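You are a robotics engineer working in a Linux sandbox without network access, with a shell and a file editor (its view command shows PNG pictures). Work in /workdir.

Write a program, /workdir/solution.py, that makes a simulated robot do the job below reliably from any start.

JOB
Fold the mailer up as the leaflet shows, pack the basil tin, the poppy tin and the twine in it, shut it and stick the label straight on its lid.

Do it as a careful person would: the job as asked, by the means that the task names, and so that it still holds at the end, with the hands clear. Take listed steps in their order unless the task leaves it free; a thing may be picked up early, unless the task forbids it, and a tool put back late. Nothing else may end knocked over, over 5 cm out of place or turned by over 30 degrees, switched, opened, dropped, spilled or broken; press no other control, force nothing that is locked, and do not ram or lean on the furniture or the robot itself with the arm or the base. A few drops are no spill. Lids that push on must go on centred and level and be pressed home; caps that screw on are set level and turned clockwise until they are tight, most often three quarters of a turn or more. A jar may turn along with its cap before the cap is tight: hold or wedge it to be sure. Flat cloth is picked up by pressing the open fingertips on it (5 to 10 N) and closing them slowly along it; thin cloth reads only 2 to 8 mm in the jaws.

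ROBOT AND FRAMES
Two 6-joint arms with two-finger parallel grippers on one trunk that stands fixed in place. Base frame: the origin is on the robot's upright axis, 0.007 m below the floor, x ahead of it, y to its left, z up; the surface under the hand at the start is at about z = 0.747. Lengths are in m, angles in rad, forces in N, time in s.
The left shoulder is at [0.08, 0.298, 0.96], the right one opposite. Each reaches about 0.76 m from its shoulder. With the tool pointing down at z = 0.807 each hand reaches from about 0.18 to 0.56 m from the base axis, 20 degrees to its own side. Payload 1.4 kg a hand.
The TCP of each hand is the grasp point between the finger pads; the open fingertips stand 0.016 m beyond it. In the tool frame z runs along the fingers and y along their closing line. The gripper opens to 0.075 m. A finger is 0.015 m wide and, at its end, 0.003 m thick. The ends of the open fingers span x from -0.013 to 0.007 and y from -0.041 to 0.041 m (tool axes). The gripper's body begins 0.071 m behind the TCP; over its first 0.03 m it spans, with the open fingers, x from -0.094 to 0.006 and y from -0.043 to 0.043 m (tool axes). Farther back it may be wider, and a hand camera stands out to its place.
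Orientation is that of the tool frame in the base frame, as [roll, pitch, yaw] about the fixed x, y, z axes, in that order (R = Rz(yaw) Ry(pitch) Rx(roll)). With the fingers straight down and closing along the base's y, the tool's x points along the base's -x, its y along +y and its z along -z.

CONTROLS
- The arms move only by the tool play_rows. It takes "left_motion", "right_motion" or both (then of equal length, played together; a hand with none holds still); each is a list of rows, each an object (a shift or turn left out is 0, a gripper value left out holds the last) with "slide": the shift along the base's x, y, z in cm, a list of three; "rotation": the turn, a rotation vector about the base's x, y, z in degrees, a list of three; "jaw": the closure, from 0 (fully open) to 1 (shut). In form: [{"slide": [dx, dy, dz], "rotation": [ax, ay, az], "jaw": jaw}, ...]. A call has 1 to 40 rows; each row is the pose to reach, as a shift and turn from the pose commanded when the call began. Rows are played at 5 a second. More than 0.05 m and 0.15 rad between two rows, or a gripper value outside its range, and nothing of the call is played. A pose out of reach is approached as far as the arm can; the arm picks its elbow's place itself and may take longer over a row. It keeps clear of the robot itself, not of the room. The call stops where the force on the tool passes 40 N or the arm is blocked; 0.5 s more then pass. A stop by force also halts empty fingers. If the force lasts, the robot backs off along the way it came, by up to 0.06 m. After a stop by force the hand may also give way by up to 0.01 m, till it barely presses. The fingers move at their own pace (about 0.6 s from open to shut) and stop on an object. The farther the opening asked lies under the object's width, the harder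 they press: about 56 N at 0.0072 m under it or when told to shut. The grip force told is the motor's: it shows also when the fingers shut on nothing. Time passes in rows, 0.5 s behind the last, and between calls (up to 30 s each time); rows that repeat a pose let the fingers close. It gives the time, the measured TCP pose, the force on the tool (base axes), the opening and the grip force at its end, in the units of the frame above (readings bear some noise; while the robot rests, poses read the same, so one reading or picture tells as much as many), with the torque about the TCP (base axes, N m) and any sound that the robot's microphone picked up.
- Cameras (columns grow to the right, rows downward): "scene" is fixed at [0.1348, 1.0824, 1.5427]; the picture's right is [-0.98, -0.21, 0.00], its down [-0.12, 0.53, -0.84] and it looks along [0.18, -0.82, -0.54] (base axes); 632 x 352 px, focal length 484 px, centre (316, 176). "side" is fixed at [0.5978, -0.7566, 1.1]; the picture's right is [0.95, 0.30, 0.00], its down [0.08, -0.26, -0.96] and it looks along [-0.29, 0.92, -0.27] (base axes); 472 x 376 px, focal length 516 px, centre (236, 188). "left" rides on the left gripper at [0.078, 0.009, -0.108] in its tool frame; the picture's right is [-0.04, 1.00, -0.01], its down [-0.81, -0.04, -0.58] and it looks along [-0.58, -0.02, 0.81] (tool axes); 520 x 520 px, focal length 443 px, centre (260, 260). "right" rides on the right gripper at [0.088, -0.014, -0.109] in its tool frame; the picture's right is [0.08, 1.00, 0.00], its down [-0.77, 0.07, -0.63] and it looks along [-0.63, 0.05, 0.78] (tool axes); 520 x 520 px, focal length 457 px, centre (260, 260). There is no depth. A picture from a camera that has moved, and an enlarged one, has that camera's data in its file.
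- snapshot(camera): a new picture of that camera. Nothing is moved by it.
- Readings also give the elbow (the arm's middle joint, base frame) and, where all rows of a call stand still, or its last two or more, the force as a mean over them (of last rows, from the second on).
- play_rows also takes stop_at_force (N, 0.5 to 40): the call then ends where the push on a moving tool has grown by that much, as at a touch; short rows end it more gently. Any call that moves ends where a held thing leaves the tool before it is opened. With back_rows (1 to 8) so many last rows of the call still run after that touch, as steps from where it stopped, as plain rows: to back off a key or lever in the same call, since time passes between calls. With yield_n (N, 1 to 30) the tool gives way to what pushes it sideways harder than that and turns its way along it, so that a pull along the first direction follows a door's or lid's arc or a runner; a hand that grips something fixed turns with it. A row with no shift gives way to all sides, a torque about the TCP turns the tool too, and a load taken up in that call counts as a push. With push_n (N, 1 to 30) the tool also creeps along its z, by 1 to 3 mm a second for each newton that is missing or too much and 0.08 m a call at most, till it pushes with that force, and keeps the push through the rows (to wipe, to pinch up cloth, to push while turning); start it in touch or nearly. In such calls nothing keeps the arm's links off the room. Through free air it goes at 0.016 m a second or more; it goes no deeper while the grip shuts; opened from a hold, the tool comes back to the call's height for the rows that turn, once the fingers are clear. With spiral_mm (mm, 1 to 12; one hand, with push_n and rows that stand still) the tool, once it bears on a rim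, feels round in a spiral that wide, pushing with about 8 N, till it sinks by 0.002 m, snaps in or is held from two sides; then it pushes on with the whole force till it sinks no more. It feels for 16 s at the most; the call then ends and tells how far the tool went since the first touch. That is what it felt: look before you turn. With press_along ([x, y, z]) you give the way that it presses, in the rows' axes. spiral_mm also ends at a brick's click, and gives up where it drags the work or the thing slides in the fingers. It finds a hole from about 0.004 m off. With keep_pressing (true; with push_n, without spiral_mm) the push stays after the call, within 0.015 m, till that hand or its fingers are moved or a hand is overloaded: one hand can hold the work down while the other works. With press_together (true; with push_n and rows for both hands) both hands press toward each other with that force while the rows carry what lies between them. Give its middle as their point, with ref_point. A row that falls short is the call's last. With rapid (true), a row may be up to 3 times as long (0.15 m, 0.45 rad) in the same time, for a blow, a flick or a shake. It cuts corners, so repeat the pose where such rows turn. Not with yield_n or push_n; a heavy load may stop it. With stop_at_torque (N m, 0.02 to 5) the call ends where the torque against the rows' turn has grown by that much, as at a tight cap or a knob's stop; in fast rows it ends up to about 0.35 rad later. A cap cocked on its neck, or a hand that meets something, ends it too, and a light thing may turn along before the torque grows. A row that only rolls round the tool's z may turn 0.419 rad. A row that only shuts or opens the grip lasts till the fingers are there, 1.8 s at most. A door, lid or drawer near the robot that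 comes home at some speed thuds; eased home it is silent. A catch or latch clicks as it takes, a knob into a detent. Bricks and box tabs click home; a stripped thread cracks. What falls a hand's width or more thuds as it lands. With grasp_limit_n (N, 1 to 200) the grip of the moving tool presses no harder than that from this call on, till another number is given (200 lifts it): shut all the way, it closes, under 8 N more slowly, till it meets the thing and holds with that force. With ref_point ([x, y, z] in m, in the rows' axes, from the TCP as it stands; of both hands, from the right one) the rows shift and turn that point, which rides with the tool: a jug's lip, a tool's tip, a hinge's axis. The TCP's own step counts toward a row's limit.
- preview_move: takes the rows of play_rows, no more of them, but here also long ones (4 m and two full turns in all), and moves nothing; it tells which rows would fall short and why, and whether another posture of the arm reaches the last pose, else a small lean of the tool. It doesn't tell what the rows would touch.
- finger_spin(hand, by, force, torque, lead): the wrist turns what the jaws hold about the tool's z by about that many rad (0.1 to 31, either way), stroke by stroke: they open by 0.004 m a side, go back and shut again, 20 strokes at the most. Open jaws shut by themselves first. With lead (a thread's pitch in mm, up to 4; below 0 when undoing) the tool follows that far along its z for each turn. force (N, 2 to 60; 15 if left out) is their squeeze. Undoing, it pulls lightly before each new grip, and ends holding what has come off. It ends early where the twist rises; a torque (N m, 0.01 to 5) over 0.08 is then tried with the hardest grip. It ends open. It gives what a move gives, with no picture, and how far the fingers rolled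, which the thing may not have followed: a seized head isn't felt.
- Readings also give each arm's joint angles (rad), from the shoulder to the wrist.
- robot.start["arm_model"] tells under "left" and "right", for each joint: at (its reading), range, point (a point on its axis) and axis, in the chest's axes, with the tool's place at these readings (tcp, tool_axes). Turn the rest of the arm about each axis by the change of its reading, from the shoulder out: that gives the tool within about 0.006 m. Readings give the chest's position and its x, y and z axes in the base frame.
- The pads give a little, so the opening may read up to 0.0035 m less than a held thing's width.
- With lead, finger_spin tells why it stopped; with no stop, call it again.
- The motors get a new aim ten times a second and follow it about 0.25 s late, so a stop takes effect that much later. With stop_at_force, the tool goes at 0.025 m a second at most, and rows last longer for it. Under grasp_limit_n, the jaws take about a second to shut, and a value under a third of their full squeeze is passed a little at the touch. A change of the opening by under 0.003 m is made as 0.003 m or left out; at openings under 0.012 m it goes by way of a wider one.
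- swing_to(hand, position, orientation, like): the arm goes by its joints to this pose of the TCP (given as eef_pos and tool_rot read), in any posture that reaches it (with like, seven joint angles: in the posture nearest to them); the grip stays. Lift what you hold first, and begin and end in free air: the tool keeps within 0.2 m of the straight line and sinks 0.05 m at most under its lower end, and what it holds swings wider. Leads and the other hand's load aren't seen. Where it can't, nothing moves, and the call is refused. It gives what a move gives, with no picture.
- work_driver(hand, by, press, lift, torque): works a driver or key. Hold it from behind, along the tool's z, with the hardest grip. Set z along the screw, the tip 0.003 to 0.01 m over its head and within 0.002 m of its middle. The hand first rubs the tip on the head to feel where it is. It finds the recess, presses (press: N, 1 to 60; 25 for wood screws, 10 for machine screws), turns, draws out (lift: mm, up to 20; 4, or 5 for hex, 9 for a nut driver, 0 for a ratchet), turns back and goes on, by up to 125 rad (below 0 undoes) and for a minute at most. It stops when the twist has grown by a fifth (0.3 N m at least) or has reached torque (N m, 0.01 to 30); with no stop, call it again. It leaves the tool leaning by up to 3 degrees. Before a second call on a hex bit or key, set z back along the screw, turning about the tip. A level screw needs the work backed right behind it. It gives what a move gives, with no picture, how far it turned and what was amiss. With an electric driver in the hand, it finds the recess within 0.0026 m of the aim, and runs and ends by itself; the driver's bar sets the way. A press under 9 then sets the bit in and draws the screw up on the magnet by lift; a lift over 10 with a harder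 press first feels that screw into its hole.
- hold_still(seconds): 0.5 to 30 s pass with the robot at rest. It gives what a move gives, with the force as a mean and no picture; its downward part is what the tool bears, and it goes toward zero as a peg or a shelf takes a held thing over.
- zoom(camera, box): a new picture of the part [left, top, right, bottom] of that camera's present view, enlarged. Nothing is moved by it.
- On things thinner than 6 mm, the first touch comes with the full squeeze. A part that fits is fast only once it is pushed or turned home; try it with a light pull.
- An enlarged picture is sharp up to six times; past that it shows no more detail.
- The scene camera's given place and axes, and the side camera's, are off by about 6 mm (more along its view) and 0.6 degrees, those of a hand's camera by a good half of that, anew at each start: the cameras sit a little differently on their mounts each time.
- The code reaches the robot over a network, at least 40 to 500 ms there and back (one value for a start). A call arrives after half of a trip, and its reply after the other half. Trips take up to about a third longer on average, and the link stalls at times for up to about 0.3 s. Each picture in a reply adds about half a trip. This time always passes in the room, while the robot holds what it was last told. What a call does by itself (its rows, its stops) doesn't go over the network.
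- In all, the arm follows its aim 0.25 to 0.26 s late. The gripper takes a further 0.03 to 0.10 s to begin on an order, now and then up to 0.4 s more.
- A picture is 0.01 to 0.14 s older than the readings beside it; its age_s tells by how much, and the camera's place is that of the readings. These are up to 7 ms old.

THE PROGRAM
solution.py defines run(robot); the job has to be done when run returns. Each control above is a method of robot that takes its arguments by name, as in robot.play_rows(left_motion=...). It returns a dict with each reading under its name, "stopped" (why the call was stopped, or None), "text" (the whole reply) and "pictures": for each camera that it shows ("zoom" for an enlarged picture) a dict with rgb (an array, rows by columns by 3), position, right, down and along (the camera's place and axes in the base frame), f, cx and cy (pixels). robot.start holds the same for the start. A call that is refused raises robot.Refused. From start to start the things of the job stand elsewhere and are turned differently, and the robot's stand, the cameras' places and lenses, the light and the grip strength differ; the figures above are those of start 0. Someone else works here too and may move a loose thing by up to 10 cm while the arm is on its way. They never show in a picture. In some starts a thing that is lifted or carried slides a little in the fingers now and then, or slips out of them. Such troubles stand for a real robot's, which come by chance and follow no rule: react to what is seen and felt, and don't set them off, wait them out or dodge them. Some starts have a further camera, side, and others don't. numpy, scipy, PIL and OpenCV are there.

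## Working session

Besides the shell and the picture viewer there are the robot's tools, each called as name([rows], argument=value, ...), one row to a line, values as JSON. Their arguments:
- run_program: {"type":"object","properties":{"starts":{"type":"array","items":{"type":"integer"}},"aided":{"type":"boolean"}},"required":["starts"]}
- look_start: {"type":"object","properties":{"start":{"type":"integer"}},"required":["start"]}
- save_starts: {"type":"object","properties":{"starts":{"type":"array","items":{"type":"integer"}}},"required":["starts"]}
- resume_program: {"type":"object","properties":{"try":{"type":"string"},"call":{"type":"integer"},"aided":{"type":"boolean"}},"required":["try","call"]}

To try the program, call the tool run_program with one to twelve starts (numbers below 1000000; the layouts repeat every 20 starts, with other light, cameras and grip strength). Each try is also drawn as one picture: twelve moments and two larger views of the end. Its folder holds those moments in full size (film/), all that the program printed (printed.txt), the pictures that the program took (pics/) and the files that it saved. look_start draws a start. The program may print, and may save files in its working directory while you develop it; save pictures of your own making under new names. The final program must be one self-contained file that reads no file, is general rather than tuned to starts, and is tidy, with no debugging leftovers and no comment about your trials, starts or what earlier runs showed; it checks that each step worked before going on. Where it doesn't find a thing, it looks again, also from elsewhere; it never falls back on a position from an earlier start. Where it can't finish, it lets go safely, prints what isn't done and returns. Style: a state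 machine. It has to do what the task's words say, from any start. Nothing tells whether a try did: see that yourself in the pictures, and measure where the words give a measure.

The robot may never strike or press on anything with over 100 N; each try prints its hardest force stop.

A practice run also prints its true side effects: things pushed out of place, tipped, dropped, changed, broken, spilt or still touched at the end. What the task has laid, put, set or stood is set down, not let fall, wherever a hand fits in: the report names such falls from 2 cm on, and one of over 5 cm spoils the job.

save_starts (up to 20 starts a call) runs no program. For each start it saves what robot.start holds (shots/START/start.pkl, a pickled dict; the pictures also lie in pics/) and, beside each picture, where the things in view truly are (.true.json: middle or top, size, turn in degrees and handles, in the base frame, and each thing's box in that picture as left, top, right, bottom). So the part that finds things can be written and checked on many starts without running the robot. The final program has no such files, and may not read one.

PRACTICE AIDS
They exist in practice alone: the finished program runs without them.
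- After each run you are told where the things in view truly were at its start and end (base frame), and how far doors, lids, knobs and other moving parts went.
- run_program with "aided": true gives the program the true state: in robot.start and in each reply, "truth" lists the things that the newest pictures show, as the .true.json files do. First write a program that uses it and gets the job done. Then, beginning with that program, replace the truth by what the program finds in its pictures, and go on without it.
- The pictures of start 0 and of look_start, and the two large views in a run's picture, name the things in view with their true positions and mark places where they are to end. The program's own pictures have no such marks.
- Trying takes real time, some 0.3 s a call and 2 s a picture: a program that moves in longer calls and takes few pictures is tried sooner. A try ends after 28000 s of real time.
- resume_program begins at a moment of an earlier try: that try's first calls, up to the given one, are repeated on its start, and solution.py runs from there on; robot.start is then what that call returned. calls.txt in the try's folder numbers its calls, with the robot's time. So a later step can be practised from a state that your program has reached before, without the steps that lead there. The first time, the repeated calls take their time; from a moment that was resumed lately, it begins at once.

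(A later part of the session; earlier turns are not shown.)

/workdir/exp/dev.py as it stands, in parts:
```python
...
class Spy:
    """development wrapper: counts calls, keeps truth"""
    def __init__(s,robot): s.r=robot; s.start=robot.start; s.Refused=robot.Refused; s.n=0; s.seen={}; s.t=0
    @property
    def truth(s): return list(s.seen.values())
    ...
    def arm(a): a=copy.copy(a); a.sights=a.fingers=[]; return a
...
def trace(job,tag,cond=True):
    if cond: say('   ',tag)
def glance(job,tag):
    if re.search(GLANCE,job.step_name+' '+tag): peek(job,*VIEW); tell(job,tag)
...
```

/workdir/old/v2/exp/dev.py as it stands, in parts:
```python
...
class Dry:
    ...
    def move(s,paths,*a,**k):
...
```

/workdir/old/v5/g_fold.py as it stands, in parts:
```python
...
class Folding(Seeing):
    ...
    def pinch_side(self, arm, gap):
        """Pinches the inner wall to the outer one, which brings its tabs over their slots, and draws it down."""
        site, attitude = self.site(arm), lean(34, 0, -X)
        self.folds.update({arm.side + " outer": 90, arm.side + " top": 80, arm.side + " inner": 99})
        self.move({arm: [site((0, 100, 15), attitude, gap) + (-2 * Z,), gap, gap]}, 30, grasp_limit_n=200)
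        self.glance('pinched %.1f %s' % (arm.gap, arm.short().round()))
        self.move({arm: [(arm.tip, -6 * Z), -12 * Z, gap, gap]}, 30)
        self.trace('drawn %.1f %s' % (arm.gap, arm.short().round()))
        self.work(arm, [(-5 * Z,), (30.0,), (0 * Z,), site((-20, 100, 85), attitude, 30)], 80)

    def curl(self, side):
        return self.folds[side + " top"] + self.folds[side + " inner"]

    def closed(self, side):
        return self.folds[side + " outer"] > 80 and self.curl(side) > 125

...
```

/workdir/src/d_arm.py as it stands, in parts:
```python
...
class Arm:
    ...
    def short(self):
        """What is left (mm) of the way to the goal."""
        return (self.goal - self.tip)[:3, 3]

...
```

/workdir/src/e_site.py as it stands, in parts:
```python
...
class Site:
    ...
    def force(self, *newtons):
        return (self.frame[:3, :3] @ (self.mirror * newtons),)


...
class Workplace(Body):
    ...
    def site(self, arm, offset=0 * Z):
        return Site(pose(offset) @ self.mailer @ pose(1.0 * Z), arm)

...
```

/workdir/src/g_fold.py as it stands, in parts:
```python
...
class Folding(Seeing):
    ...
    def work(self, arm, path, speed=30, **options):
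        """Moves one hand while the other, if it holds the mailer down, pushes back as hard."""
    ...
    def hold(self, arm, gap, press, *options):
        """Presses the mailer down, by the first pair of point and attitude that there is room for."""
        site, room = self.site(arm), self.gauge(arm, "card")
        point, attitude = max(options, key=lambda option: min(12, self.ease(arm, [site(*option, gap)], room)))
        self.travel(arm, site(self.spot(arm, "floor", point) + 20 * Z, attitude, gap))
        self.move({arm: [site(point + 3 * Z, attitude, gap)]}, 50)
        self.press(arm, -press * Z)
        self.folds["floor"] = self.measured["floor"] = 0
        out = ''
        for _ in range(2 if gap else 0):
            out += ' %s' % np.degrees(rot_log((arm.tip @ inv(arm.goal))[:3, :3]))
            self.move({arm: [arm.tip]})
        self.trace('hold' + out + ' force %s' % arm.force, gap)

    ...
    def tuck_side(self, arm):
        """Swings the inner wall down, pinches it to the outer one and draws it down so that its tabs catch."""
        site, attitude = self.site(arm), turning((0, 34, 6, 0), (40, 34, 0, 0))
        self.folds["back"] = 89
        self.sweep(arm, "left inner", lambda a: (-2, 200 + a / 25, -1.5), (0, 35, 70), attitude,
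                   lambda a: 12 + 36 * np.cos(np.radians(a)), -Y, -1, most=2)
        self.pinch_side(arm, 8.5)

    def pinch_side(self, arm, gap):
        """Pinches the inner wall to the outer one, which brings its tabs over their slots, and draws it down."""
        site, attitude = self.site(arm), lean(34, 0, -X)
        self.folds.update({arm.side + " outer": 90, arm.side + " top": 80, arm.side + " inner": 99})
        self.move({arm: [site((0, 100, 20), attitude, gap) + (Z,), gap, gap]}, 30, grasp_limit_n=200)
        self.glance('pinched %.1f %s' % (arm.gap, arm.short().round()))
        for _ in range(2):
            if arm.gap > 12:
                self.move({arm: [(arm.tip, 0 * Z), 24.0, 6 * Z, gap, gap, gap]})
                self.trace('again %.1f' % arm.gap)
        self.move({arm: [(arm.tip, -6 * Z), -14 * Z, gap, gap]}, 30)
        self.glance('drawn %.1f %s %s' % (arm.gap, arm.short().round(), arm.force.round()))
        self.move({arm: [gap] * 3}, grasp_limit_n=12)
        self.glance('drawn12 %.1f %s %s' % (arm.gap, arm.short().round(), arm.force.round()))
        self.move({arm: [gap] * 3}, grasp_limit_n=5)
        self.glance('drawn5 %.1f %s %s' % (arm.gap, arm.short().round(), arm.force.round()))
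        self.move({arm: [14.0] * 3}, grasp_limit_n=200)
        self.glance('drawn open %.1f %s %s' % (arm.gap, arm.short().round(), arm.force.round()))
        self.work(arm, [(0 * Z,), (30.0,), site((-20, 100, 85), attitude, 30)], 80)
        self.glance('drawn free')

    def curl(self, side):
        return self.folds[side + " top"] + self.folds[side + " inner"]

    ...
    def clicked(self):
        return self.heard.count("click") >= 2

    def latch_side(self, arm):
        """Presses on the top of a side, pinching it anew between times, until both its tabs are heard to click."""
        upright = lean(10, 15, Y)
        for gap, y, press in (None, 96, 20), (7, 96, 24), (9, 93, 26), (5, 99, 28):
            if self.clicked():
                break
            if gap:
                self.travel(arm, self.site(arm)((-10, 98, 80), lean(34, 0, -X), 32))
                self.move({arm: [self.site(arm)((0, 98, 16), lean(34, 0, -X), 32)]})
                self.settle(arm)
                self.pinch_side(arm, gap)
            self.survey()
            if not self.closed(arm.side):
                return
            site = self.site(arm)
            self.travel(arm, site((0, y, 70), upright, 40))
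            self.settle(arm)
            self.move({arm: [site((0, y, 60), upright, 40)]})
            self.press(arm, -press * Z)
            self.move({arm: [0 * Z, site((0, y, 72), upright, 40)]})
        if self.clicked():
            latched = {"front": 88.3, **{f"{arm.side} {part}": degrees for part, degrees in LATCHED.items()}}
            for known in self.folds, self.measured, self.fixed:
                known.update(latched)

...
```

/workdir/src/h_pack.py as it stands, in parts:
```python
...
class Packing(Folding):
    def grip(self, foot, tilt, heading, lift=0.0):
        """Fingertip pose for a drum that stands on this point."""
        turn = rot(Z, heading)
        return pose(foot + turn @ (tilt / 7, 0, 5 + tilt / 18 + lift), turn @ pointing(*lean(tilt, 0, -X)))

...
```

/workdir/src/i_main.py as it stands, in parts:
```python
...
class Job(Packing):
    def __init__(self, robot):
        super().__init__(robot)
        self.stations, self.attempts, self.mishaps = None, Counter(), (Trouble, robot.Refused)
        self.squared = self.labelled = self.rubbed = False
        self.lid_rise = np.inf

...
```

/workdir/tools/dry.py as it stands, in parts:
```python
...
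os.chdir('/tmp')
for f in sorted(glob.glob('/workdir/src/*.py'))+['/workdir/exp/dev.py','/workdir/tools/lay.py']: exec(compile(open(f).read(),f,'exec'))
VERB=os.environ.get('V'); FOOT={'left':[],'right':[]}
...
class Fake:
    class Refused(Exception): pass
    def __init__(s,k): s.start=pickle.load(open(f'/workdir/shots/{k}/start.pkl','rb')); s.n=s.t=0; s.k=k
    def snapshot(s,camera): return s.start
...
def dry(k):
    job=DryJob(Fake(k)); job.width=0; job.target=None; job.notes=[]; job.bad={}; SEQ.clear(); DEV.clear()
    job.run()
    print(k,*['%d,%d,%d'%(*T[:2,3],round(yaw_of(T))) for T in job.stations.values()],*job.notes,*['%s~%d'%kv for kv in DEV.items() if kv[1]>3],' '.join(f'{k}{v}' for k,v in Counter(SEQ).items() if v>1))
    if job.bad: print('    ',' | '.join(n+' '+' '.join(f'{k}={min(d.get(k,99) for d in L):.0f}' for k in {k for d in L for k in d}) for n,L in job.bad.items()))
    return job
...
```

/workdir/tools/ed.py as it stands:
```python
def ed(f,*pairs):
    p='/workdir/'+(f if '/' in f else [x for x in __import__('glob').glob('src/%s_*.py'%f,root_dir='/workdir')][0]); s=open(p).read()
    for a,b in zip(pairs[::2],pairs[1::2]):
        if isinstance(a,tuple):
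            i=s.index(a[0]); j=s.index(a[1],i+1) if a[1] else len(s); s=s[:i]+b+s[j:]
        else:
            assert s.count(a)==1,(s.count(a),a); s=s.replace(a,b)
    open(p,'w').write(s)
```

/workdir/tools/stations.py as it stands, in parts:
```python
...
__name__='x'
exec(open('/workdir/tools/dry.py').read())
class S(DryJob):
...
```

```bash
cd /workdir; d=runs/079_start112; grep -v "unsettled\|lid gap\|left top\|right top\| outer " $d/trace.txt | cut -c1-130 | sed 's/| err.*//'
```

```text
LEFT_SIDE #0 call 378 t 0
  fit [388] 0.82 moved -4 -0 0.3 B=88 
    left inner 35:2.9/-0 70:2.7/3
  [401] ['stopped in row 5 (left hand): the held thing left the tool']
  pinched 8.5 [ 0.  2. -1.] [405] d [-6 -4  0] -0.5  LI=108.8 LO=89.9 LT=71.4 LFE=89.5 LBE=89.5 L=3.2 LW=14.1 F=86.1 B=87.1
  drawn 8.5 [ 2. -2.  1.] [ 0.  0. 19.] [407] d [-6 -4  0] -0.5  
  drawn12 8.5 [ 2. -2.  1.] [-1.  1. 19.] [409] d [-6 -4  0] -0.5  
  drawn5 8.5 [ 2. -2.  1.] [-2. -0. 18.] [411] d [-6 -4  0] -0.5  
  drawn open 14.5 [14. -4. 16.] [ 1. -1. 10.] [413] d [-7 -3  0] -0.3  LI=109.2 LT=69.4
  drawn free [415] d [-6 -3  0] -0.5  LW=11.8
  fit [419] 0.77 moved -4 -3 -0.2 F=87 LO=94 LT=88 LI=96 
  pinched 8.6 [ 1. -5.  3.] [433] d [-5  3  1] -0.4 tilt[1] LI=110.0 LT=70.1
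  drawn 8.6 [ 3. -2.  2.] [-0. -1. 16.] [435] d [-5  3  0] -0.3  LO=90.4 LI=109.6 LT=70.5
  drawn12 8.6 [ 3. -2.  2.] [ 0. -0. 16.] [437] d [-5  3  0] -0.3  
  drawn5 8.6 [ 3. -2.  2.] [-0. -1. 16.] [439] d [-5  3  0] -0.3  
  [440] ['stopped in row 1 (left hand): the force on the tool passed its limit at 40 N (the readings are from after the stop)']
!! Trouble in closing the left side: a move was stopped: stopped in row 1 (left hand): the force on the tool passed its limit at 4
  fit [453] 0.83 moved 1 4 -0.8 LT=80 
LEFT_SIDE #1 call 453 t 1072
  fit [461] 0.80 moved 0 -0 0.1 F=86 
  fit [465] 0.81 moved 0 -0 0.0  
  pinched 8.6 [ 1. -3.  4.] [480] d [-3  1  0] -0.0  L=2.4
  drawn 8.6 [ 3. -2.  1.] [-1. -0. 17.] [482] d [-3  1  0] -0.0  
  drawn12 8.6 [ 3. -2.  1.] [-2. -1. 18.] [484] d [-3  1  0] -0.0  
  drawn5 8.6 [ 3. -2.  1.] [-1.  0. 18.] [486] d [-3  1  0] -0.0  
  drawn open 13.6 [11. -3. 11.] [ 0. -0. 13.] [488] d [-3  1  0] -0.0  LO=89.9 LT=69.4
  drawn free [490] d [-3  2  0] -0.1  
  fit [494] 0.88 moved -1 0 0.3  
  pinched 9.4 [ 3. -4.  3.] [509] d [-4  2  2] -0.0 tilt[2] LT=70.6 Fl=0.5 L=3.7
  [510] ['heard: click, click']
  drawn 9.4 [ 8. -2. 12.] [ 3. -1.  7.] [511] d [-6  2  0] -0.2  LI=100.1 LT=80.2 L=2.8 F=88.0 B=86.0
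  drawn12 9.4 [ 8. -2. 12.] [ 3. -1.  8.] [513] d [-6  2  0] -0.2  
  drawn5 9.4 [ 8. -2. 12.] [ 3. -2.  8.] [515] d [-6  2  0] -0.2  
  drawn open 14.4 [ 8. -5. 12.] [ 2. -1. 10.] [517] d [-6  2  0] -0.0  B=86.6
  drawn free [519] d [-5  2  1] -0.3 tilt[1] LI=98.9 LO=89.5
  fit [523] 0.79 moved -5 2 -0.1  
  fit [537] 0.89 moved 3 2 -0.4  
RIGHT_SIDE #0 call 537 t 1231
  fit [546] 0.94 moved 4 3 1.1  
    right inner 35:2.9/1 70:3.0/4
  pinched 9.4 [ 1. -5. -2.] [560] d [4 8 0] 0.4  RI=108.7 RO=89.9 RFE=89.5 RT=71.4 RBE=89.5 L=-0.9 B=88.9
  [561] ['heard: click, click']
  drawn 9.6 [4. 2. 9.] [ 4.  1. 10.] [562] d [4 8 0] 0.3  RI=99.7 RT=80.7 F=88.8
  drawn12 9.4 [ 6.  1. 12.] [4. 1. 8.] [564] d [4 8 0] 0.3  
  drawn5 9.4 [ 6.  1. 12.] [4. 1. 8.] [566] d [3 8 0] 0.3  
  drawn open 14.5 [13.  2. 17.] [2. 0. 7.] [568] d [3 8 0] 0.4  RI=98.5 RT=81.8
  drawn free [570] d [3 8 0] 0.3  RI=97.4 RO=89.5
  fit [576] 0.95 moved 4 1 0.0  
  fit [582] 0.89 moved 1 0 0.1  
BASIL #0 call 582 t 1341
```

```bash
cd /workdir; cat > /tmp/e.py <<'E'
exec(open('tools/ed.py').read())
ed('g',('''        self.move({arm: [site((0, 100, 20), attitude, gap) + (Z''','''    def curl'''),
'''        self.move({arm: [site((0, 100, 22), attitude, 0.0) + (Z,)] + [0.0] * 6}, 30, grasp_limit_n=squeeze)
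        self.glance('pinched %.1f %.1f %s' % (arm.gap, self.robot.grip[arm.side], arm.short().round()))
        for harder in 6, 20:
            if arm.gap > 12:
                self.move({arm: [(arm.tip, 0 * Z), 24.0, 6 * Z] + [0.0] * 5}, grasp_limit_n=squeeze + harder)
                self.trace('again %.1f' % arm.gap)
        self.move({arm: [(arm.tip, -6 * Z), -14 * Z, 0.0, 0.0]}, 30)
        self.glance('drawn %.1f %s %s' % (arm.gap, arm.short().round(), arm.force.round()))
        self.move({arm: [-7 * Z, 16.0, 16.0, (30.0, 0 * Z), site((-20, 100, 85), attitude, 30)]}, 80, grasp_limit_n=200)
        self.glance('drawn free')

''','def pinch_side(self, arm, gap):','def pinch_side(self, arm, squeeze):','self.pinch_side(arm, 8.5)','self.pinch_side(arm, 7)',
'for gap, y, press in (None, 96, 20), (7, 96, 24), (9, 93, 26), (5, 99, 28):','for squeeze, y, press in (None, 96, 20), (7, 96, 24), (11, 93, 26), (5, 99, 28):',
'            if gap:\n                self.travel','            if squeeze:\n                self.travel','self.pinch_side(arm, gap)','self.pinch_side(arm, squeeze)')
ed('exp/dev.py',"                s.seen={}\n","                s.seen={}; s.grip={h:r.get(h+'_grip_force',0) for h in('left','right')}\n")
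E
python3 /tmp/e.py; ./mk "FINE=.8;STATE={903:'/workdir/runs/076_start112/state_378_LEFT_SIDE.pkl'}; GLANCE='pinched|drawn'; VIEW=['scene',(0,0,30),300]; STOP='BASIL'; TRIES={'LEFT_SIDE':2,'RIGHT_SIDE':2}"
```

```text
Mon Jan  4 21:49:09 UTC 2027
```

resume_program(try="076_start112", call=378, aided=true)

```text
start 112: the program ran to its end; ended at 1157 s after 97 calls; force stops 1, the hardest at 48 N; side effects: none; picture: runs/080_start112/film.png
truly, at the start (base frame, m): mailer middle [0.28, -0.038, 0.741], turned -94.0 degrees; basil tin middle [0.48, 0.193, 0.748], turned -18.0 degrees; mailer inside top [0.284, -0.038, 0.742], turned -94.0 degrees; poppy tin middle [0.599, 0.181, 0.748], turned -43.0 degrees; twine middle [0.672, 0.34, 0.749], turned -25.0 degrees; label middle [0.513, -0.249, 0.814], turned -114.0 degrees; mailer right back ear middle [0.351, -0.167, 0.741], turned to 0.0 degrees (shut 90.0, open 0.0); mailer right outer wall middle [0.27, -0.169, 0.741], turned to -0.0 degrees (shut 90.0, open 0.0); mailer back wall middle [0.361, -0.044, 0.741], turned to -0.0 degrees (shut 90.0, open 0.0); mailer left inner wall middle [0.293, 0.154, 0.741], turned to 0.0 degrees (shut 90.0, open 0.0); mailer right wall top middle [0.268, -0.199, 0.741], turned to 0.0 degrees (shut 90.0, open 0.0); mailer left wall top middle [0.291, 0.123, 0.741], turned to 0.0 degrees (shut 90.0, open 0.0); mailer left back ear middle [0.369, 0.079, 0.741], turned to 0.0 degrees (shut 90.0, open 0.0); mailer right lid wing middle [0.434, -0.161, 0.741], turned to 0.0 degrees (shut 90.0, open 0.0); mailer right inner wall middle [0.266, -0.23, 0.741], turned to 0.0 degrees (shut 90.0, open 0.0); mailer right front ear middle [0.191, -0.156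, 0.741], turned to -0.0 degrees (shut 90.0, open 0.0)
truly, at the end (base frame, m): mailer middle [0.41, -0.006, 0.741], turned -98.0 degrees; basil tin middle [0.553, 0.344, 0.748], turned -18.0 degrees; mailer inside top [0.414, -0.007, 0.742], turned -98.0 degrees; poppy tin middle [0.447, 0.374, 0.748], turned -44.0 degrees; twine middle [0.672, 0.34, 0.749], turned -25.0 degrees; label middle [0.513, -0.249, 0.814], turned -114.0 degrees; mailer right lid wing middle [0.474, -0.128, 0.846], turned to 0.0 degrees (shut 90.0, open 0.0); mailer left inner wall middle [0.426, 0.112, 0.797], turned to 53.5 degrees (shut 90.0, open 0.0); mailer left wall top middle [0.429, 0.136, 0.781], turned to 56.4 degrees (shut 90.0, open 0.0); mailer right front ear middle [0.364, -0.106, 0.768], turned to 77.6 degrees (shut 90.0, open 0.0); mailer left front ear middle [0.392, 0.1, 0.768], turned to 82.4 degrees (shut 90.0, open 0.0); mailer left lid wing middle [0.499, 0.095, 0.847], turned to 12.5 degrees (shut 90.0, open 0.0); mailer right back ear middle [0.434, -0.113, 0.772], turned to 83.6 degrees (shut 90.0, open 0.0); mailer left outer wall middle [0.427, 0.117, 0.759], turned to 42.4 degrees (shut 90.0, open 0.0); mailer right wall top middle [0.389, -0.167, 0.741], turned to -0.0 degrees (shut 90.0, open 0.0); mailer right inner wall middle [0.385, -0.197, 0.741], turned to 0.0 degrees (shut 90.0, open 0.0)
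truly, parts that move: mailer right back ear turns from 90 (shut) to 0 (open) degrees: 0 at the start, 0 to 83.7 on the way, 83.6 at the end; mailer right outer wall turns from 90 (shut) to 0 (open) degrees: -0 at the start, -0 to 0.9 on the way, 0.5 at the end; mailer back wall turns from 90 (shut) to 0 (open) degrees: -0 at the start, -0 to 91.4 on the way, 76 at the end; mailer left inner wall turns from 90 (shut) to 0 (open) degrees: 0 at the start, 0 to 104.6 on the way, 53.5 at the end; mailer right wall top turns from 90 (shut) to 0 (open) degrees: 0 at the start, 0 to 0 on the way, -0 at the end; mailer left wall top turns from 90 (shut) to 0 (open) degrees: 0 at the start, 0 to 98.6 on the way, 56.4 at the end; mailer left back ear turns from 90 (shut) to 0 (open) degrees: 0 at the start, 0 to 100.7 on the way, 83.3 at the end; mailer right lid wing turns from 90 (shut) to 0 (open) degrees: 0 at the start, 0 to 0 on the way, 0 at the end
Trouble in closing the left side: a move was stopped: stopped in row 2 (left hand): the force on the tool passed its limit at 48 N (the readings are from after the stop); the commanded pose is now the measured one
LEFT_SIDE3
```

```bash
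cd /workdir; d=runs/080_start112; grep -v "unsettled\|lid gap\|left top\|right top\| outer " $d/trace.txt | cut -c1-130 | sed 's/| err.*//'
```

```text
LEFT_SIDE #0 call 378 t 0
  fit [388] 0.82 moved -4 -0 0.2 B=88 
    left inner 35:2.9/0 70:2.9/2
  pinched 23.0 4.0 [1. 6. 1.] [402] d [-7 -2  0] -0.7  LI=63.0 LO=88.9 LT=97.1 LFE=89.3 LBE=89.4 L=2.0 LW=14.2 F=86.0 B=87.7
    again 21.4
    again 17.6
  drawn 17.2 [ 5. -3.  4.] [ 1.  4. 16.] [406] d [-4 -5  0] -0.7  LT=91.3 LI=69.2 LO=90.3 L=4.1 LW=12.5 B=86.5
  drawn free [408] d [-5 -5  0] -0.4  LI=39.8 LT=56.5 LFE=83.4 LO=51.7 LBE=85.5
  fit [412] 0.75 moved -2 -3 -0.9 LO=50 LT=67 LI=90 
  fit [418] 0.79 moved 5 -1 -1.0 B=77 
LEFT_SIDE #1 call 418 t 1010
  fit [426] 0.87 moved -13 1 0.1 B=86 
  fit [432] 0.73 moved 8 -0 -0.0  
    left inner 35:2.9/-8 70:1.8/-1
  pinched 19.7 9.4 [4. 3. 3.] [442] d [-2  0  1] -0.2 tilt[1] LI=83.4 LO=88.9 LFE=89.3 LT=82.8 LBE=89.3
    again 19.7
    again 14.9
  drawn 11.9 [ 7. -2.  8.] [-1.  0. 15.] [446] d [ 0 -5  0] -0.3  LI=102.2 LT=71.6 L=2.9 B=85.4
  drawn free [448] d [ 0 -5  0] -0.2  LT=70.4 LI=104.6
  fit [452] 0.81 moved 3 -5 0.2 LO=91 
  [462] ['stopped in row 2 (left hand): the force on the tool passed its limit at 48 N (the readings are from after the stop)']
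!! Trouble in closing the left side: a move was stopped: stopped in row 2 (left hand): the force on the tool passed its limit at 4
  fit [475] 0.58 moved 12 -3 -10.2 B=81 
LEFT_SIDE #2 call 475 t 1155
```

```bash
cd /workdir; cat > /tmp/e.py <<'E'
exec(open('tools/ed.py').read())
ed('g',('''        self.move({arm: [site((0, 100, 22), attitude, 0.0) + (Z''','''    def curl'''),
'''        self.move({arm: [site((0, 100, 15), attitude, gap) + (-2 * Z,), gap, gap]}, 30, grasp_limit_n=200)
        if arm.gap > 12:
            self.move({arm: [(arm.tip, 0 * Z), 26.0, 5 * Z, gap, gap, gap]})
            self.trace('again %.1f' % arm.gap)
        self.move({arm: [(arm.tip, -6 * Z), -12 * Z, gap, gap]}, 30)
        self.trace('drawn %.1f %.0f %s' % (arm.gap, self.robot.grip[arm.side], arm.short().round()))
        if arm.gap < 12 and not self.clicked():
            self.move({arm: [site.force(0, -3, -18), site.force(0, 3, -20), -20 * Z]}, 40)
        self.work(arm, [(-5 * Z,), (30.0,), (0 * Z,), site((-20, 100, 85), attitude, 30)], 80)

''','def pinch_side(self, arm, squeeze):','def pinch_side(self, arm, gap):','self.pinch_side(arm, 7)','self.pinch_side(arm, 8.5)',
'for squeeze, y, press in (None, 96, 20), (7, 96, 24), (11, 93, 26), (5, 99, 28):','for gap, y, press in (None, 96, 20), (7, 96, 24), (9, 93, 26), (5, 99, 28):',
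'            if squeeze:\n                self.travel','            if gap:\n                self.travel','self.pinch_side(arm, squeeze)','self.pinch_side(arm, gap)')
ed('i','(Trouble, robot.Refused)','(Trouble, robot.Refused, ValueError, LookupError)')
ed('tools/dry.py','class Refused(Exception): pass','class Refused(Exception): pass\n    grip={"left":0,"right":0}')
E
python3 /tmp/e.py; cat dryall; time python3 tools/dry.py 3 16 2>&1 | cut -c1-400 | tail; cat src/cd_things.py | grep -n DBG; grep -n "out\b" src/*.py | grep -v '"""' | cut -c1-140; head -30 src/a_kin.py
```

```text
#!/bin/bash
cd /workdir; export OMP_NUM_THREADS=1; (python3 tools/dry.py 0 1 2 3 4 5 6 7 8 9 > /tmp/a.txt 2>&1 &  python3 tools/dry.py 10 11 12 13 14 15 16 17 18 19 > /tmp/b.txt 2>&1; wait); cat /tmp/a.txt /tmp/b.txt | sed 's/;.*//' | cut -c1-260 | awk '!s[$0]++'
The label lies 0 mm and 0 degrees from its place.
3 320,-15,5 391,-15,3 336,-15,6 368,-15,0 368,-15,0 404,-15,0 398,-15,0 385,-15,0 b[490 310] p[385 340] t[560 370] b[396 -61] p[396  31] t[374 -15] CLEAR3 LIFT2
     LABEL/stick_label r:twine=-7
The label lies 0 mm and 0 degrees from its place.
16 320,70,5 390,95,-9 336,75,4 388,185,-9 361,90,-3 388,95,-9 423,185,-15 385,105,0 b[560 490] t[455 520] p[350 520] b[396  59] p[396 151] t[374 105] LEFT_EARSl~15 RIGHT_SIDEl~10 FLAPr~4 SHUTr~8 CLEAR3 LIFT2
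     LIFT/hold ease=3 | LABEL/stick_label r:twine=-5
56:        DBG.append(('tin', np.max(scores, 0)[cell], radius, leaves, (edge - pale) @ (1, -1, 0), (edge - pale) @ (-1, 0, 1), view.points[cell].copy()))
70:        DBG.append(('tw', scores[cell], red - green, red - blue, view.points[cell].copy()))
91:    DBG.append(('lab', best[0]))
115:    DBG.append(('fit', np.sum(np.abs(misfit(x)) < 1) / len(points), x))
src/a_kin.py:104:        out, across = heading[:, 0], heading[:, 1]
src/a_kin.py:107:            return length * (np.sin(angle) * out + np.cos(angle) * Z)
src/a_kin.py:109:        shoulder = self.base + self.OFFSET * out
src/a_kin.py:140:        out = np.hypot(*centre[:2]) - self.OFFSET - self.WRIST * np.sin(pitch)
src/a_kin.py:142:        cosine = np.clip((out ** 2 + up ** 2 - self.UPPER ** 2 - self.FORE ** 2) / (2 * self.UPPER * self.FORE), -1, 1)
src/a_kin.py:144:        shoulder = np.arctan2(out, up) - np.arctan2(self.FORE * np.sin(bend), self.UPPER + self.FORE * cosine)
src/cc_shape.py:79:        along, out, thick = (self.picture.project(places + carry(own, way, 0)) - pixels
src/cc_shape.py:82:        across *= np.where(np.sum(across * out, 1, keepdims=True) < 0, -1, 1)
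src/d_arm.py:212:            ended = reply["stopped"] or re.search(rf"would meet|out of reach[^(]*\b{len(chunk)}\b", reply["text"])
src/f_job.py:49:        out = []
src/f_job.py:53:                out += ['-']
src/f_job.py:65:            out += ['%.1f' % apart(self.mailer @ sight[0] @ inv(arm.mount @ nudge(arm.errors[arm.MOUNT])), arm.tip)[0] if si
src/f_job.py:66:        self.trace(arm.side[0] + ' cal ' + ' '.join(out))
src/f_job.py:115:        raise Trouble("the mailer can't be made out")
src/g_fold.py:70:        out = ''
src/g_fold.py:72:            out += ' %s' % np.degrees(rot_log((arm.tip @ inv(arm.goal))[:3, :3]))
src/g_fold.py:74:        self.trace('hold' + out + ' force %s' % arm.force, gap)
src/g_fold.py:86:        out = ''
src/g_fold.py:108:            out += ' %d:%.1f/%.0f' % (last, push, short)
src/g_fold.py:110:        self.trace(name + out)
src/g_fold.py:143:        out = np.cross(Z, PANELS[crease][2])
src/g_fold.py:145:        self.travel(arm, site(edge + 6 * out + 20 * Z, attitude(0), gap, out))
src/g_fold.py:146:        self.move({arm: [site(edge + 5 * out, attitude(0), gap, out), -2 * Z]}, 30)
src/g_fold.py:149:        self.work(arm, [site(edge, attitude(0), gap, out) + site.force(*(-push * out - 2 * Z)), site.force(*(-push * out))
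src/g_fold.py:150:        across = site.force(*out)[0]
src/g_fold.py:152:        self.sweep(arm, crease, edge, angles, attitude, gap, out, push, None, 1, offset - across * (across @ arm.short()))
src/g_fold.py:153:        self.work(arm, [(0 * Z,), self.site(arm)(edge + 9 * out + 28 * Z, attitude(0), gap, out)], 60)
src/h_pack.py:81:            raise Trouble(f"the {name} slipped out of the fingers")
import re
from collections import Counter
from contextlib import suppress
from enum import Enum
from functools import lru_cache, partial
from itertools import product

import cv2
import numpy as np
from scipy.optimize import least_squares
from scipy.spatial import cKDTree
from scipy.spatial.distance import cdist
from scipy.spatial.transform import Rotation

X, Y, Z = np.eye(3)


# ---------------------------------------------------------------- geometry

def vec(*values):
    return np.array(values, float)


def unit(v):
    return v / np.linalg.norm(v, axis=-1, keepdims=True)


def rotvec(v):
    """Rotation matrix of a rotation vector in rad."""
    return cv2.Rodrigues(np.asarray(v, float))[0]
real	0m32.840s
user	0m32.662s
sys	0m0.170s
```

```bash
cd /workdir; ./mk "GLANCE='SHUT lid 78'; TRIES={}"
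```

```text
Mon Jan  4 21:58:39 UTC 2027
```

run_program(starts=[121,122,123,126,128,130,132,133,134,135,136,137], aided=true)

```text
start 121: the program ran to its end; ended at 1664 s after 759 calls; force stops 0; side effects: none; picture: runs/081_start121/film.png
truly, at the start (base frame, m): mailer middle [0.393, 0.017, 0.745], turned -107.0 degrees; basil tin middle [0.491, 0.324, 0.753], turned 137.0 degrees; mailer inside top [0.397, 0.015, 0.746], turned -107.0 degrees; poppy tin middle [0.601, 0.297, 0.753], turned -107.0 degrees; twine middle [0.254, 0.337, 0.753], turned 67.0 degrees; label middle [0.474, -0.239, 0.818], turned -109.0 degrees; mailer right inner wall middle [0.336, -0.167, 0.745], turned to 0.0 degrees (shut 90.0, open 0.0); label feeder middle [0.512, -0.252, 0.781], turned -109.0 degrees; mailer right wall top middle [0.345, -0.138, 0.745], turned to 0.0 degrees (shut 90.0, open 0.0); mailer right outer wall middle [0.354, -0.109, 0.745], turned to -0.0 degrees (shut 90.0, open 0.0); mailer right back ear middle [0.433, -0.125, 0.745], turned to 0.0 degrees (shut 90.0, open 0.0); mailer right front ear middle [0.28, -0.078, 0.745], turned to -0.0 degrees (shut 90.0, open 0.0); mailer right lid wing middle [0.515, -0.138, 0.745], turned to 0.0 degrees (shut 90.0, open 0.0); mailer left front ear middle [0.353, 0.158, 0.745], turned to -0.0 degrees (shut 90.0, open 0.0)
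truly, at the end (base frame, m): mailer middle [0.381, -0.008, 0.745], turned -83.0 degrees; basil tin middle [0.406, -0.061, 0.756], turned 126.0 degrees; mailer inside top [0.385, -0.008, 0.746], turned -83.0 degrees; poppy tin middle [0.405, 0.044, 0.756], turned -101.0 degrees; twine middle [0.381, -0.009, 0.756], turned 145.0 degrees; label middle [0.474, -0.239, 0.818], turned -109.0 degrees; mailer left lid wing middle [0.407, 0.083, 0.854], turned to 103.3 degrees (shut 90.0, open 0.0); mailer left wall top middle [0.369, 0.091, 0.8], turned to 93.4 degrees (shut 90.0, open 0.0); mailer left front ear middle [0.338, 0.087, 0.771], turned to 89.5 degrees (shut 90.0, open 0.0); mailer left outer wall middle [0.368, 0.094, 0.772], turned to 89.5 degrees (shut 90.0, open 0.0); mailer left inner wall middle [0.369, 0.087, 0.772], turned to 85.9 degrees (shut 90.0, open 0.0); mailer left back ear middle [0.399, 0.095, 0.771], turned to 89.5 degrees (shut 90.0, open 0.0)
truly, parts that move: mailer right inner wall turns from 90 (shut) to 0 (open) degrees: 0 at the start, 0 to 105.2 on the way, 96.6 at the end; mailer right wall top turns from 90 (shut) to 0 (open) degrees: 0 at the start, -0.3 to 98.6 on the way, 82.6 at the end; mailer right outer wall turns from 90 (shut) to 0 (open) degrees: -0 at the start, -0.1 to 90.5 on the way, 89.5 at the end; mailer right back ear turns from 90 (shut) to 0 (open) degrees: 0 at the start, -3.3 to 153.6 on the way, 89.5 at the end; mailer right front ear turns from 90 (shut) to 0 (open) degrees: -0 at the start, -75.4 to 141.6 on the way, 89.5 at the end; mailer right lid wing turns from 90 (shut) to 0 (open) degrees: 0 at the start, 0 to 169.5 on the way, 86.3 at the end; mailer left front ear turns from 90 (shut) to 0 (open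) degrees: -0 at the start, -75.4 to 149.7 on the way, 89.5 at the end; mailer left inner wall turns from 90 (shut) to 0 (open) degrees: 0 at the start, 0 to 109.5 on the way, 85.9 at the end
Trouble in shutting the lid: the lid does not go down
Trouble in shutting the lid: the lid does not go down
Trouble in shutting the lid: the lid does not go down
Trouble in shutting the lid: the lid does not go down
Not done: shutting the lid; pressing the lid home; sticking the label on; pressing the label down
label at [  63.2 -240.4   73.3] -26.2
FIND CLEAR2 SQUARE LIFT2 FRONT BACK RIGHT_EARS LEFT_EARS LEFT_SIDE RIGHT_SIDE BASIL POPPY TWINE WING FLAP SHUT4

start 122: the program ran to its end; ended at 1703 s after 797 calls; force stops 0; side effects: none; picture: runs/081_start122/film.png
truly, at the start (base frame, m): mailer middle [0.374, -0.075, 0.751], turned -109.0 degrees; basil tin middle [0.609, 0.255, 0.758], turned -157.0 degrees; mailer inside top [0.378, -0.076, 0.752], turned -109.0 degrees; poppy tin middle [0.466, 0.165, 0.758], turned -39.0 degrees; twine middle [0.56, 0.115, 0.759], turned -62.0 degrees; label middle [0.435, -0.329, 0.824], turned -97.0 degrees; mailer right front ear middle [0.257, -0.165, 0.751], turned to -0.0 degrees (shut 90.0, open 0.0); mailer right outer wall middle [0.33, -0.199, 0.751], turned to -0.0 degrees (shut 90.0, open 0.0); mailer right wall top middle [0.32, -0.228, 0.751], turned to 0.0 degrees (shut 90.0, open 0.0); mailer right inner wall middle [0.31, -0.256, 0.751], turned to 0.0 degrees (shut 90.0, open 0.0); mailer front wall middle [0.297, -0.048, 0.751], turned to -0.0 degrees (shut 90.0, open 0.0); mailer right back ear middle [0.408, -0.218, 0.751], turned to 0.0 degrees (shut 90.0, open 0.0); mailer back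 wall middle [0.451, -0.102, 0.751], turned to -0.0 degrees (shut 90.0, open 0.0); mailer right lid wing middle [0.489, -0.235, 0.751], turned to 0.0 degrees (shut 90.0, open 0.0); label feeder middle [0.475, -0.334, 0.787], turned -97.0 degrees; mailer lid middle [0.526, -0.129, 0.751], turned to -0.0 degrees (shut 90.0, open 0.0)
truly, at the end (base frame, m): mailer middle [0.357, -0.029, 0.751], turned -92.0 degrees; basil tin middle [0.367, -0.075, 0.761], turned -158.0 degrees; mailer inside top [0.361, -0.029, 0.752], turned -92.0 degrees; poppy tin middle [0.376, 0.014, 0.761], turned -84.0 degrees; twine middle [0.342, -0.029, 0.762], turned -66.0 degrees; label middle [0.357, -0.051, 0.805], turned -91.0 degrees; label feeder middle [0.475, -0.334, 0.787], turned -97.0 degrees; mailer right wall top middle [0.353, -0.129, 0.806], turned to 81.1 degrees (shut 90.0, open 0.0); mailer right outer wall middle [0.353, -0.132, 0.779], turned to 89.6 degrees (shut 90.0, open 0.0); mailer right inner wall middle [0.353, -0.125, 0.78], turned to 98.1 degrees (shut 90.0, open 0.0); mailer right lid wing middle [0.354, -0.121, 0.784], turned to 89.8 degrees (shut 90.0, open 0.0); mailer right back ear middle [0.383, -0.13, 0.777], turned to 89.5 degrees (shut 90.0, open 0.0)
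truly, parts that move: mailer right front ear turns from 90 (shut) to 0 (open) degrees: -0 at the start, -76.1 to 145.3 on the way, 89.5 at the end; mailer right outer wall turns from 90 (shut) to 0 (open) degrees: -0 at the start, -0.1 to 90.5 on the way, 89.6 at the end; mailer right wall top turns from 90 (shut) to 0 (open) degrees: 0 at the start, -0.3 to 99.4 on the way, 81.1 at the end; mailer right inner wall turns from 90 (shut) to 0 (open) degrees: 0 at the start, -0.1 to 109.4 on the way, 98.1 at the end; mailer front wall turns from 90 (shut) to 0 (open) degrees: -0 at the start, -0 to 160.4 on the way, 89.4 at the end; mailer right back ear turns from 90 (shut) to 0 (open) degrees: 0 at the start, -3.1 to 152.5 on the way, 89.5 at the end; mailer back wall turns from 90 (shut) to 0 (open) degrees: -0 at the start, -0 to 91.4 on the way, 91 at the end; mailer right lid wing turns from 90 (shut) to 0 (open) degrees: 0 at the start, 0 to 172 on the way, 89.8 at the end
The label lies 3 mm and 1 degrees from its place.
label at [  0.9 -22.2  54. ] 1.3
FIND CLEAR3 SQUARE LIFT2 FRONT BACK RIGHT_EARS LEFT_EARS LEFT_SIDE RIGHT_SIDE BASIL POPPY TWINE WING2 FLAP SHUT HOME LABEL RUB

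start 123: the program ran to its end; ended at 2047 s after 904 calls; force stops 0; side effects: none; picture: runs/081_start123/film.png
truly, at the start (base frame, m): mailer middle [0.465, -0.16, 0.736], turned -87.0 degrees; basil tin middle [0.578, 0.253, 0.744], turned -86.0 degrees; mailer inside top [0.469, -0.16, 0.737], turned -87.0 degrees; poppy tin middle [0.679, 0.151, 0.744], turned 71.0 degrees; twine middle [0.607, 0.117, 0.745], turned -59.0 degrees; label middle [0.678, -0.401, 0.809], turned -87.0 degrees; mailer right inner wall middle [0.477, -0.352, 0.736], turned to 0.0 degrees (shut 90.0, open 0.0); mailer right front ear middle [0.393, -0.288, 0.736], turned to -0.0 degrees (shut 90.0, open 0.0); mailer right wall top middle [0.475, -0.322, 0.736], turned to 0.0 degrees (shut 90.0, open 0.0); mailer right outer wall middle [0.473, -0.291, 0.736], turned to -0.0 degrees (shut 90.0, open 0.0); mailer right back ear middle [0.553, -0.279, 0.736], turned to 0.0 degrees (shut 90.0, open 0.0); mailer front wall middle [0.384, -0.165, 0.736], turned to -0.0 degrees (shut 90.0, open 0.0)
truly, at the end (base frame, m): mailer middle [0.399, -0.04, 0.736], turned -83.0 degrees; basil tin middle [0.377, -0.092, 0.747], turned -57.0 degrees; mailer inside top [0.403, -0.04, 0.737], turned -83.0 degrees; poppy tin middle [0.402, 0.014, 0.747], turned 63.0 degrees; twine middle [0.384, -0.039, 0.748], turned -52.0 degrees; label middle [0.402, -0.059, 0.793], turned -85.0 degrees; mailer left wall top middle [0.387, 0.059, 0.791], turned to 80.5 degrees (shut 90.0, open 0.0); mailer left front ear middle [0.356, 0.056, 0.762], turned to 89.5 degrees (shut 90.0, open 0.0)
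truly, parts that move: mailer right inner wall turns from 90 (shut) to 0 (open) degrees: 0 at the start, 0 to 110.5 on the way, 85.3 at the end; mailer right front ear turns from 90 (shut) to 0 (open) degrees: -0 at the start, -78.7 to 145.2 on the way, 89.5 at the end; mailer right wall top turns from 90 (shut) to 0 (open) degrees: 0 at the start, -0.3 to 99.5 on the way, 95 at the end; mailer right outer wall turns from 90 (shut) to 0 (open) degrees: -0 at the start, -0.1 to 90.5 on the way, 89.5 at the end; mailer right back ear turns from 90 (shut) to 0 (open) degrees: 0 at the start, -3.1 to 153.8 on the way, 89.5 at the end; mailer front wall turns from 90 (shut) to 0 (open) degrees: -0 at the start, -0 to 161.2 on the way, 89.3 at the end; mailer back wall turns from 90 (shut) to 0 (open) degrees: -0 at the start, -0 to 91.4 on the way, 89.8 at the end; mailer right lid wing turns from 90 (shut) to 0 (open) degrees: 0 at the start, -26.1 to 53.3 on the way, -25.9 at the end
Trouble in packing the basil tin: a move was stopped: stopped in row 26 (left hand): the held thing left the tool; the commanded pose is now the measured one
Trouble in packing the basil tin: not to be seen: basil tin
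Trouble in packing the basil tin: not to be seen: basil tin
Trouble in packing the basil tin: not to be seen: basil tin
Trouble in packing the basil tin: the basil tin can't be moved aside
The label lies 5 mm and 2 degrees from its place.
label at [  0.8 -19.4  57.2] -2.0
FIND CLEAR3 SQUARE LIFT2 FRONT BACK RIGHT_EARS LEFT_EARS LEFT_SIDE RIGHT_SIDE BASIL5 POPPY TWINE WING FLAP SHUT3 HOME LABEL RUB

start 126: the program ran to its end; ended at 1739 s after 907 calls; force stops 0; side effects: none; picture: runs/081_start126/film.png
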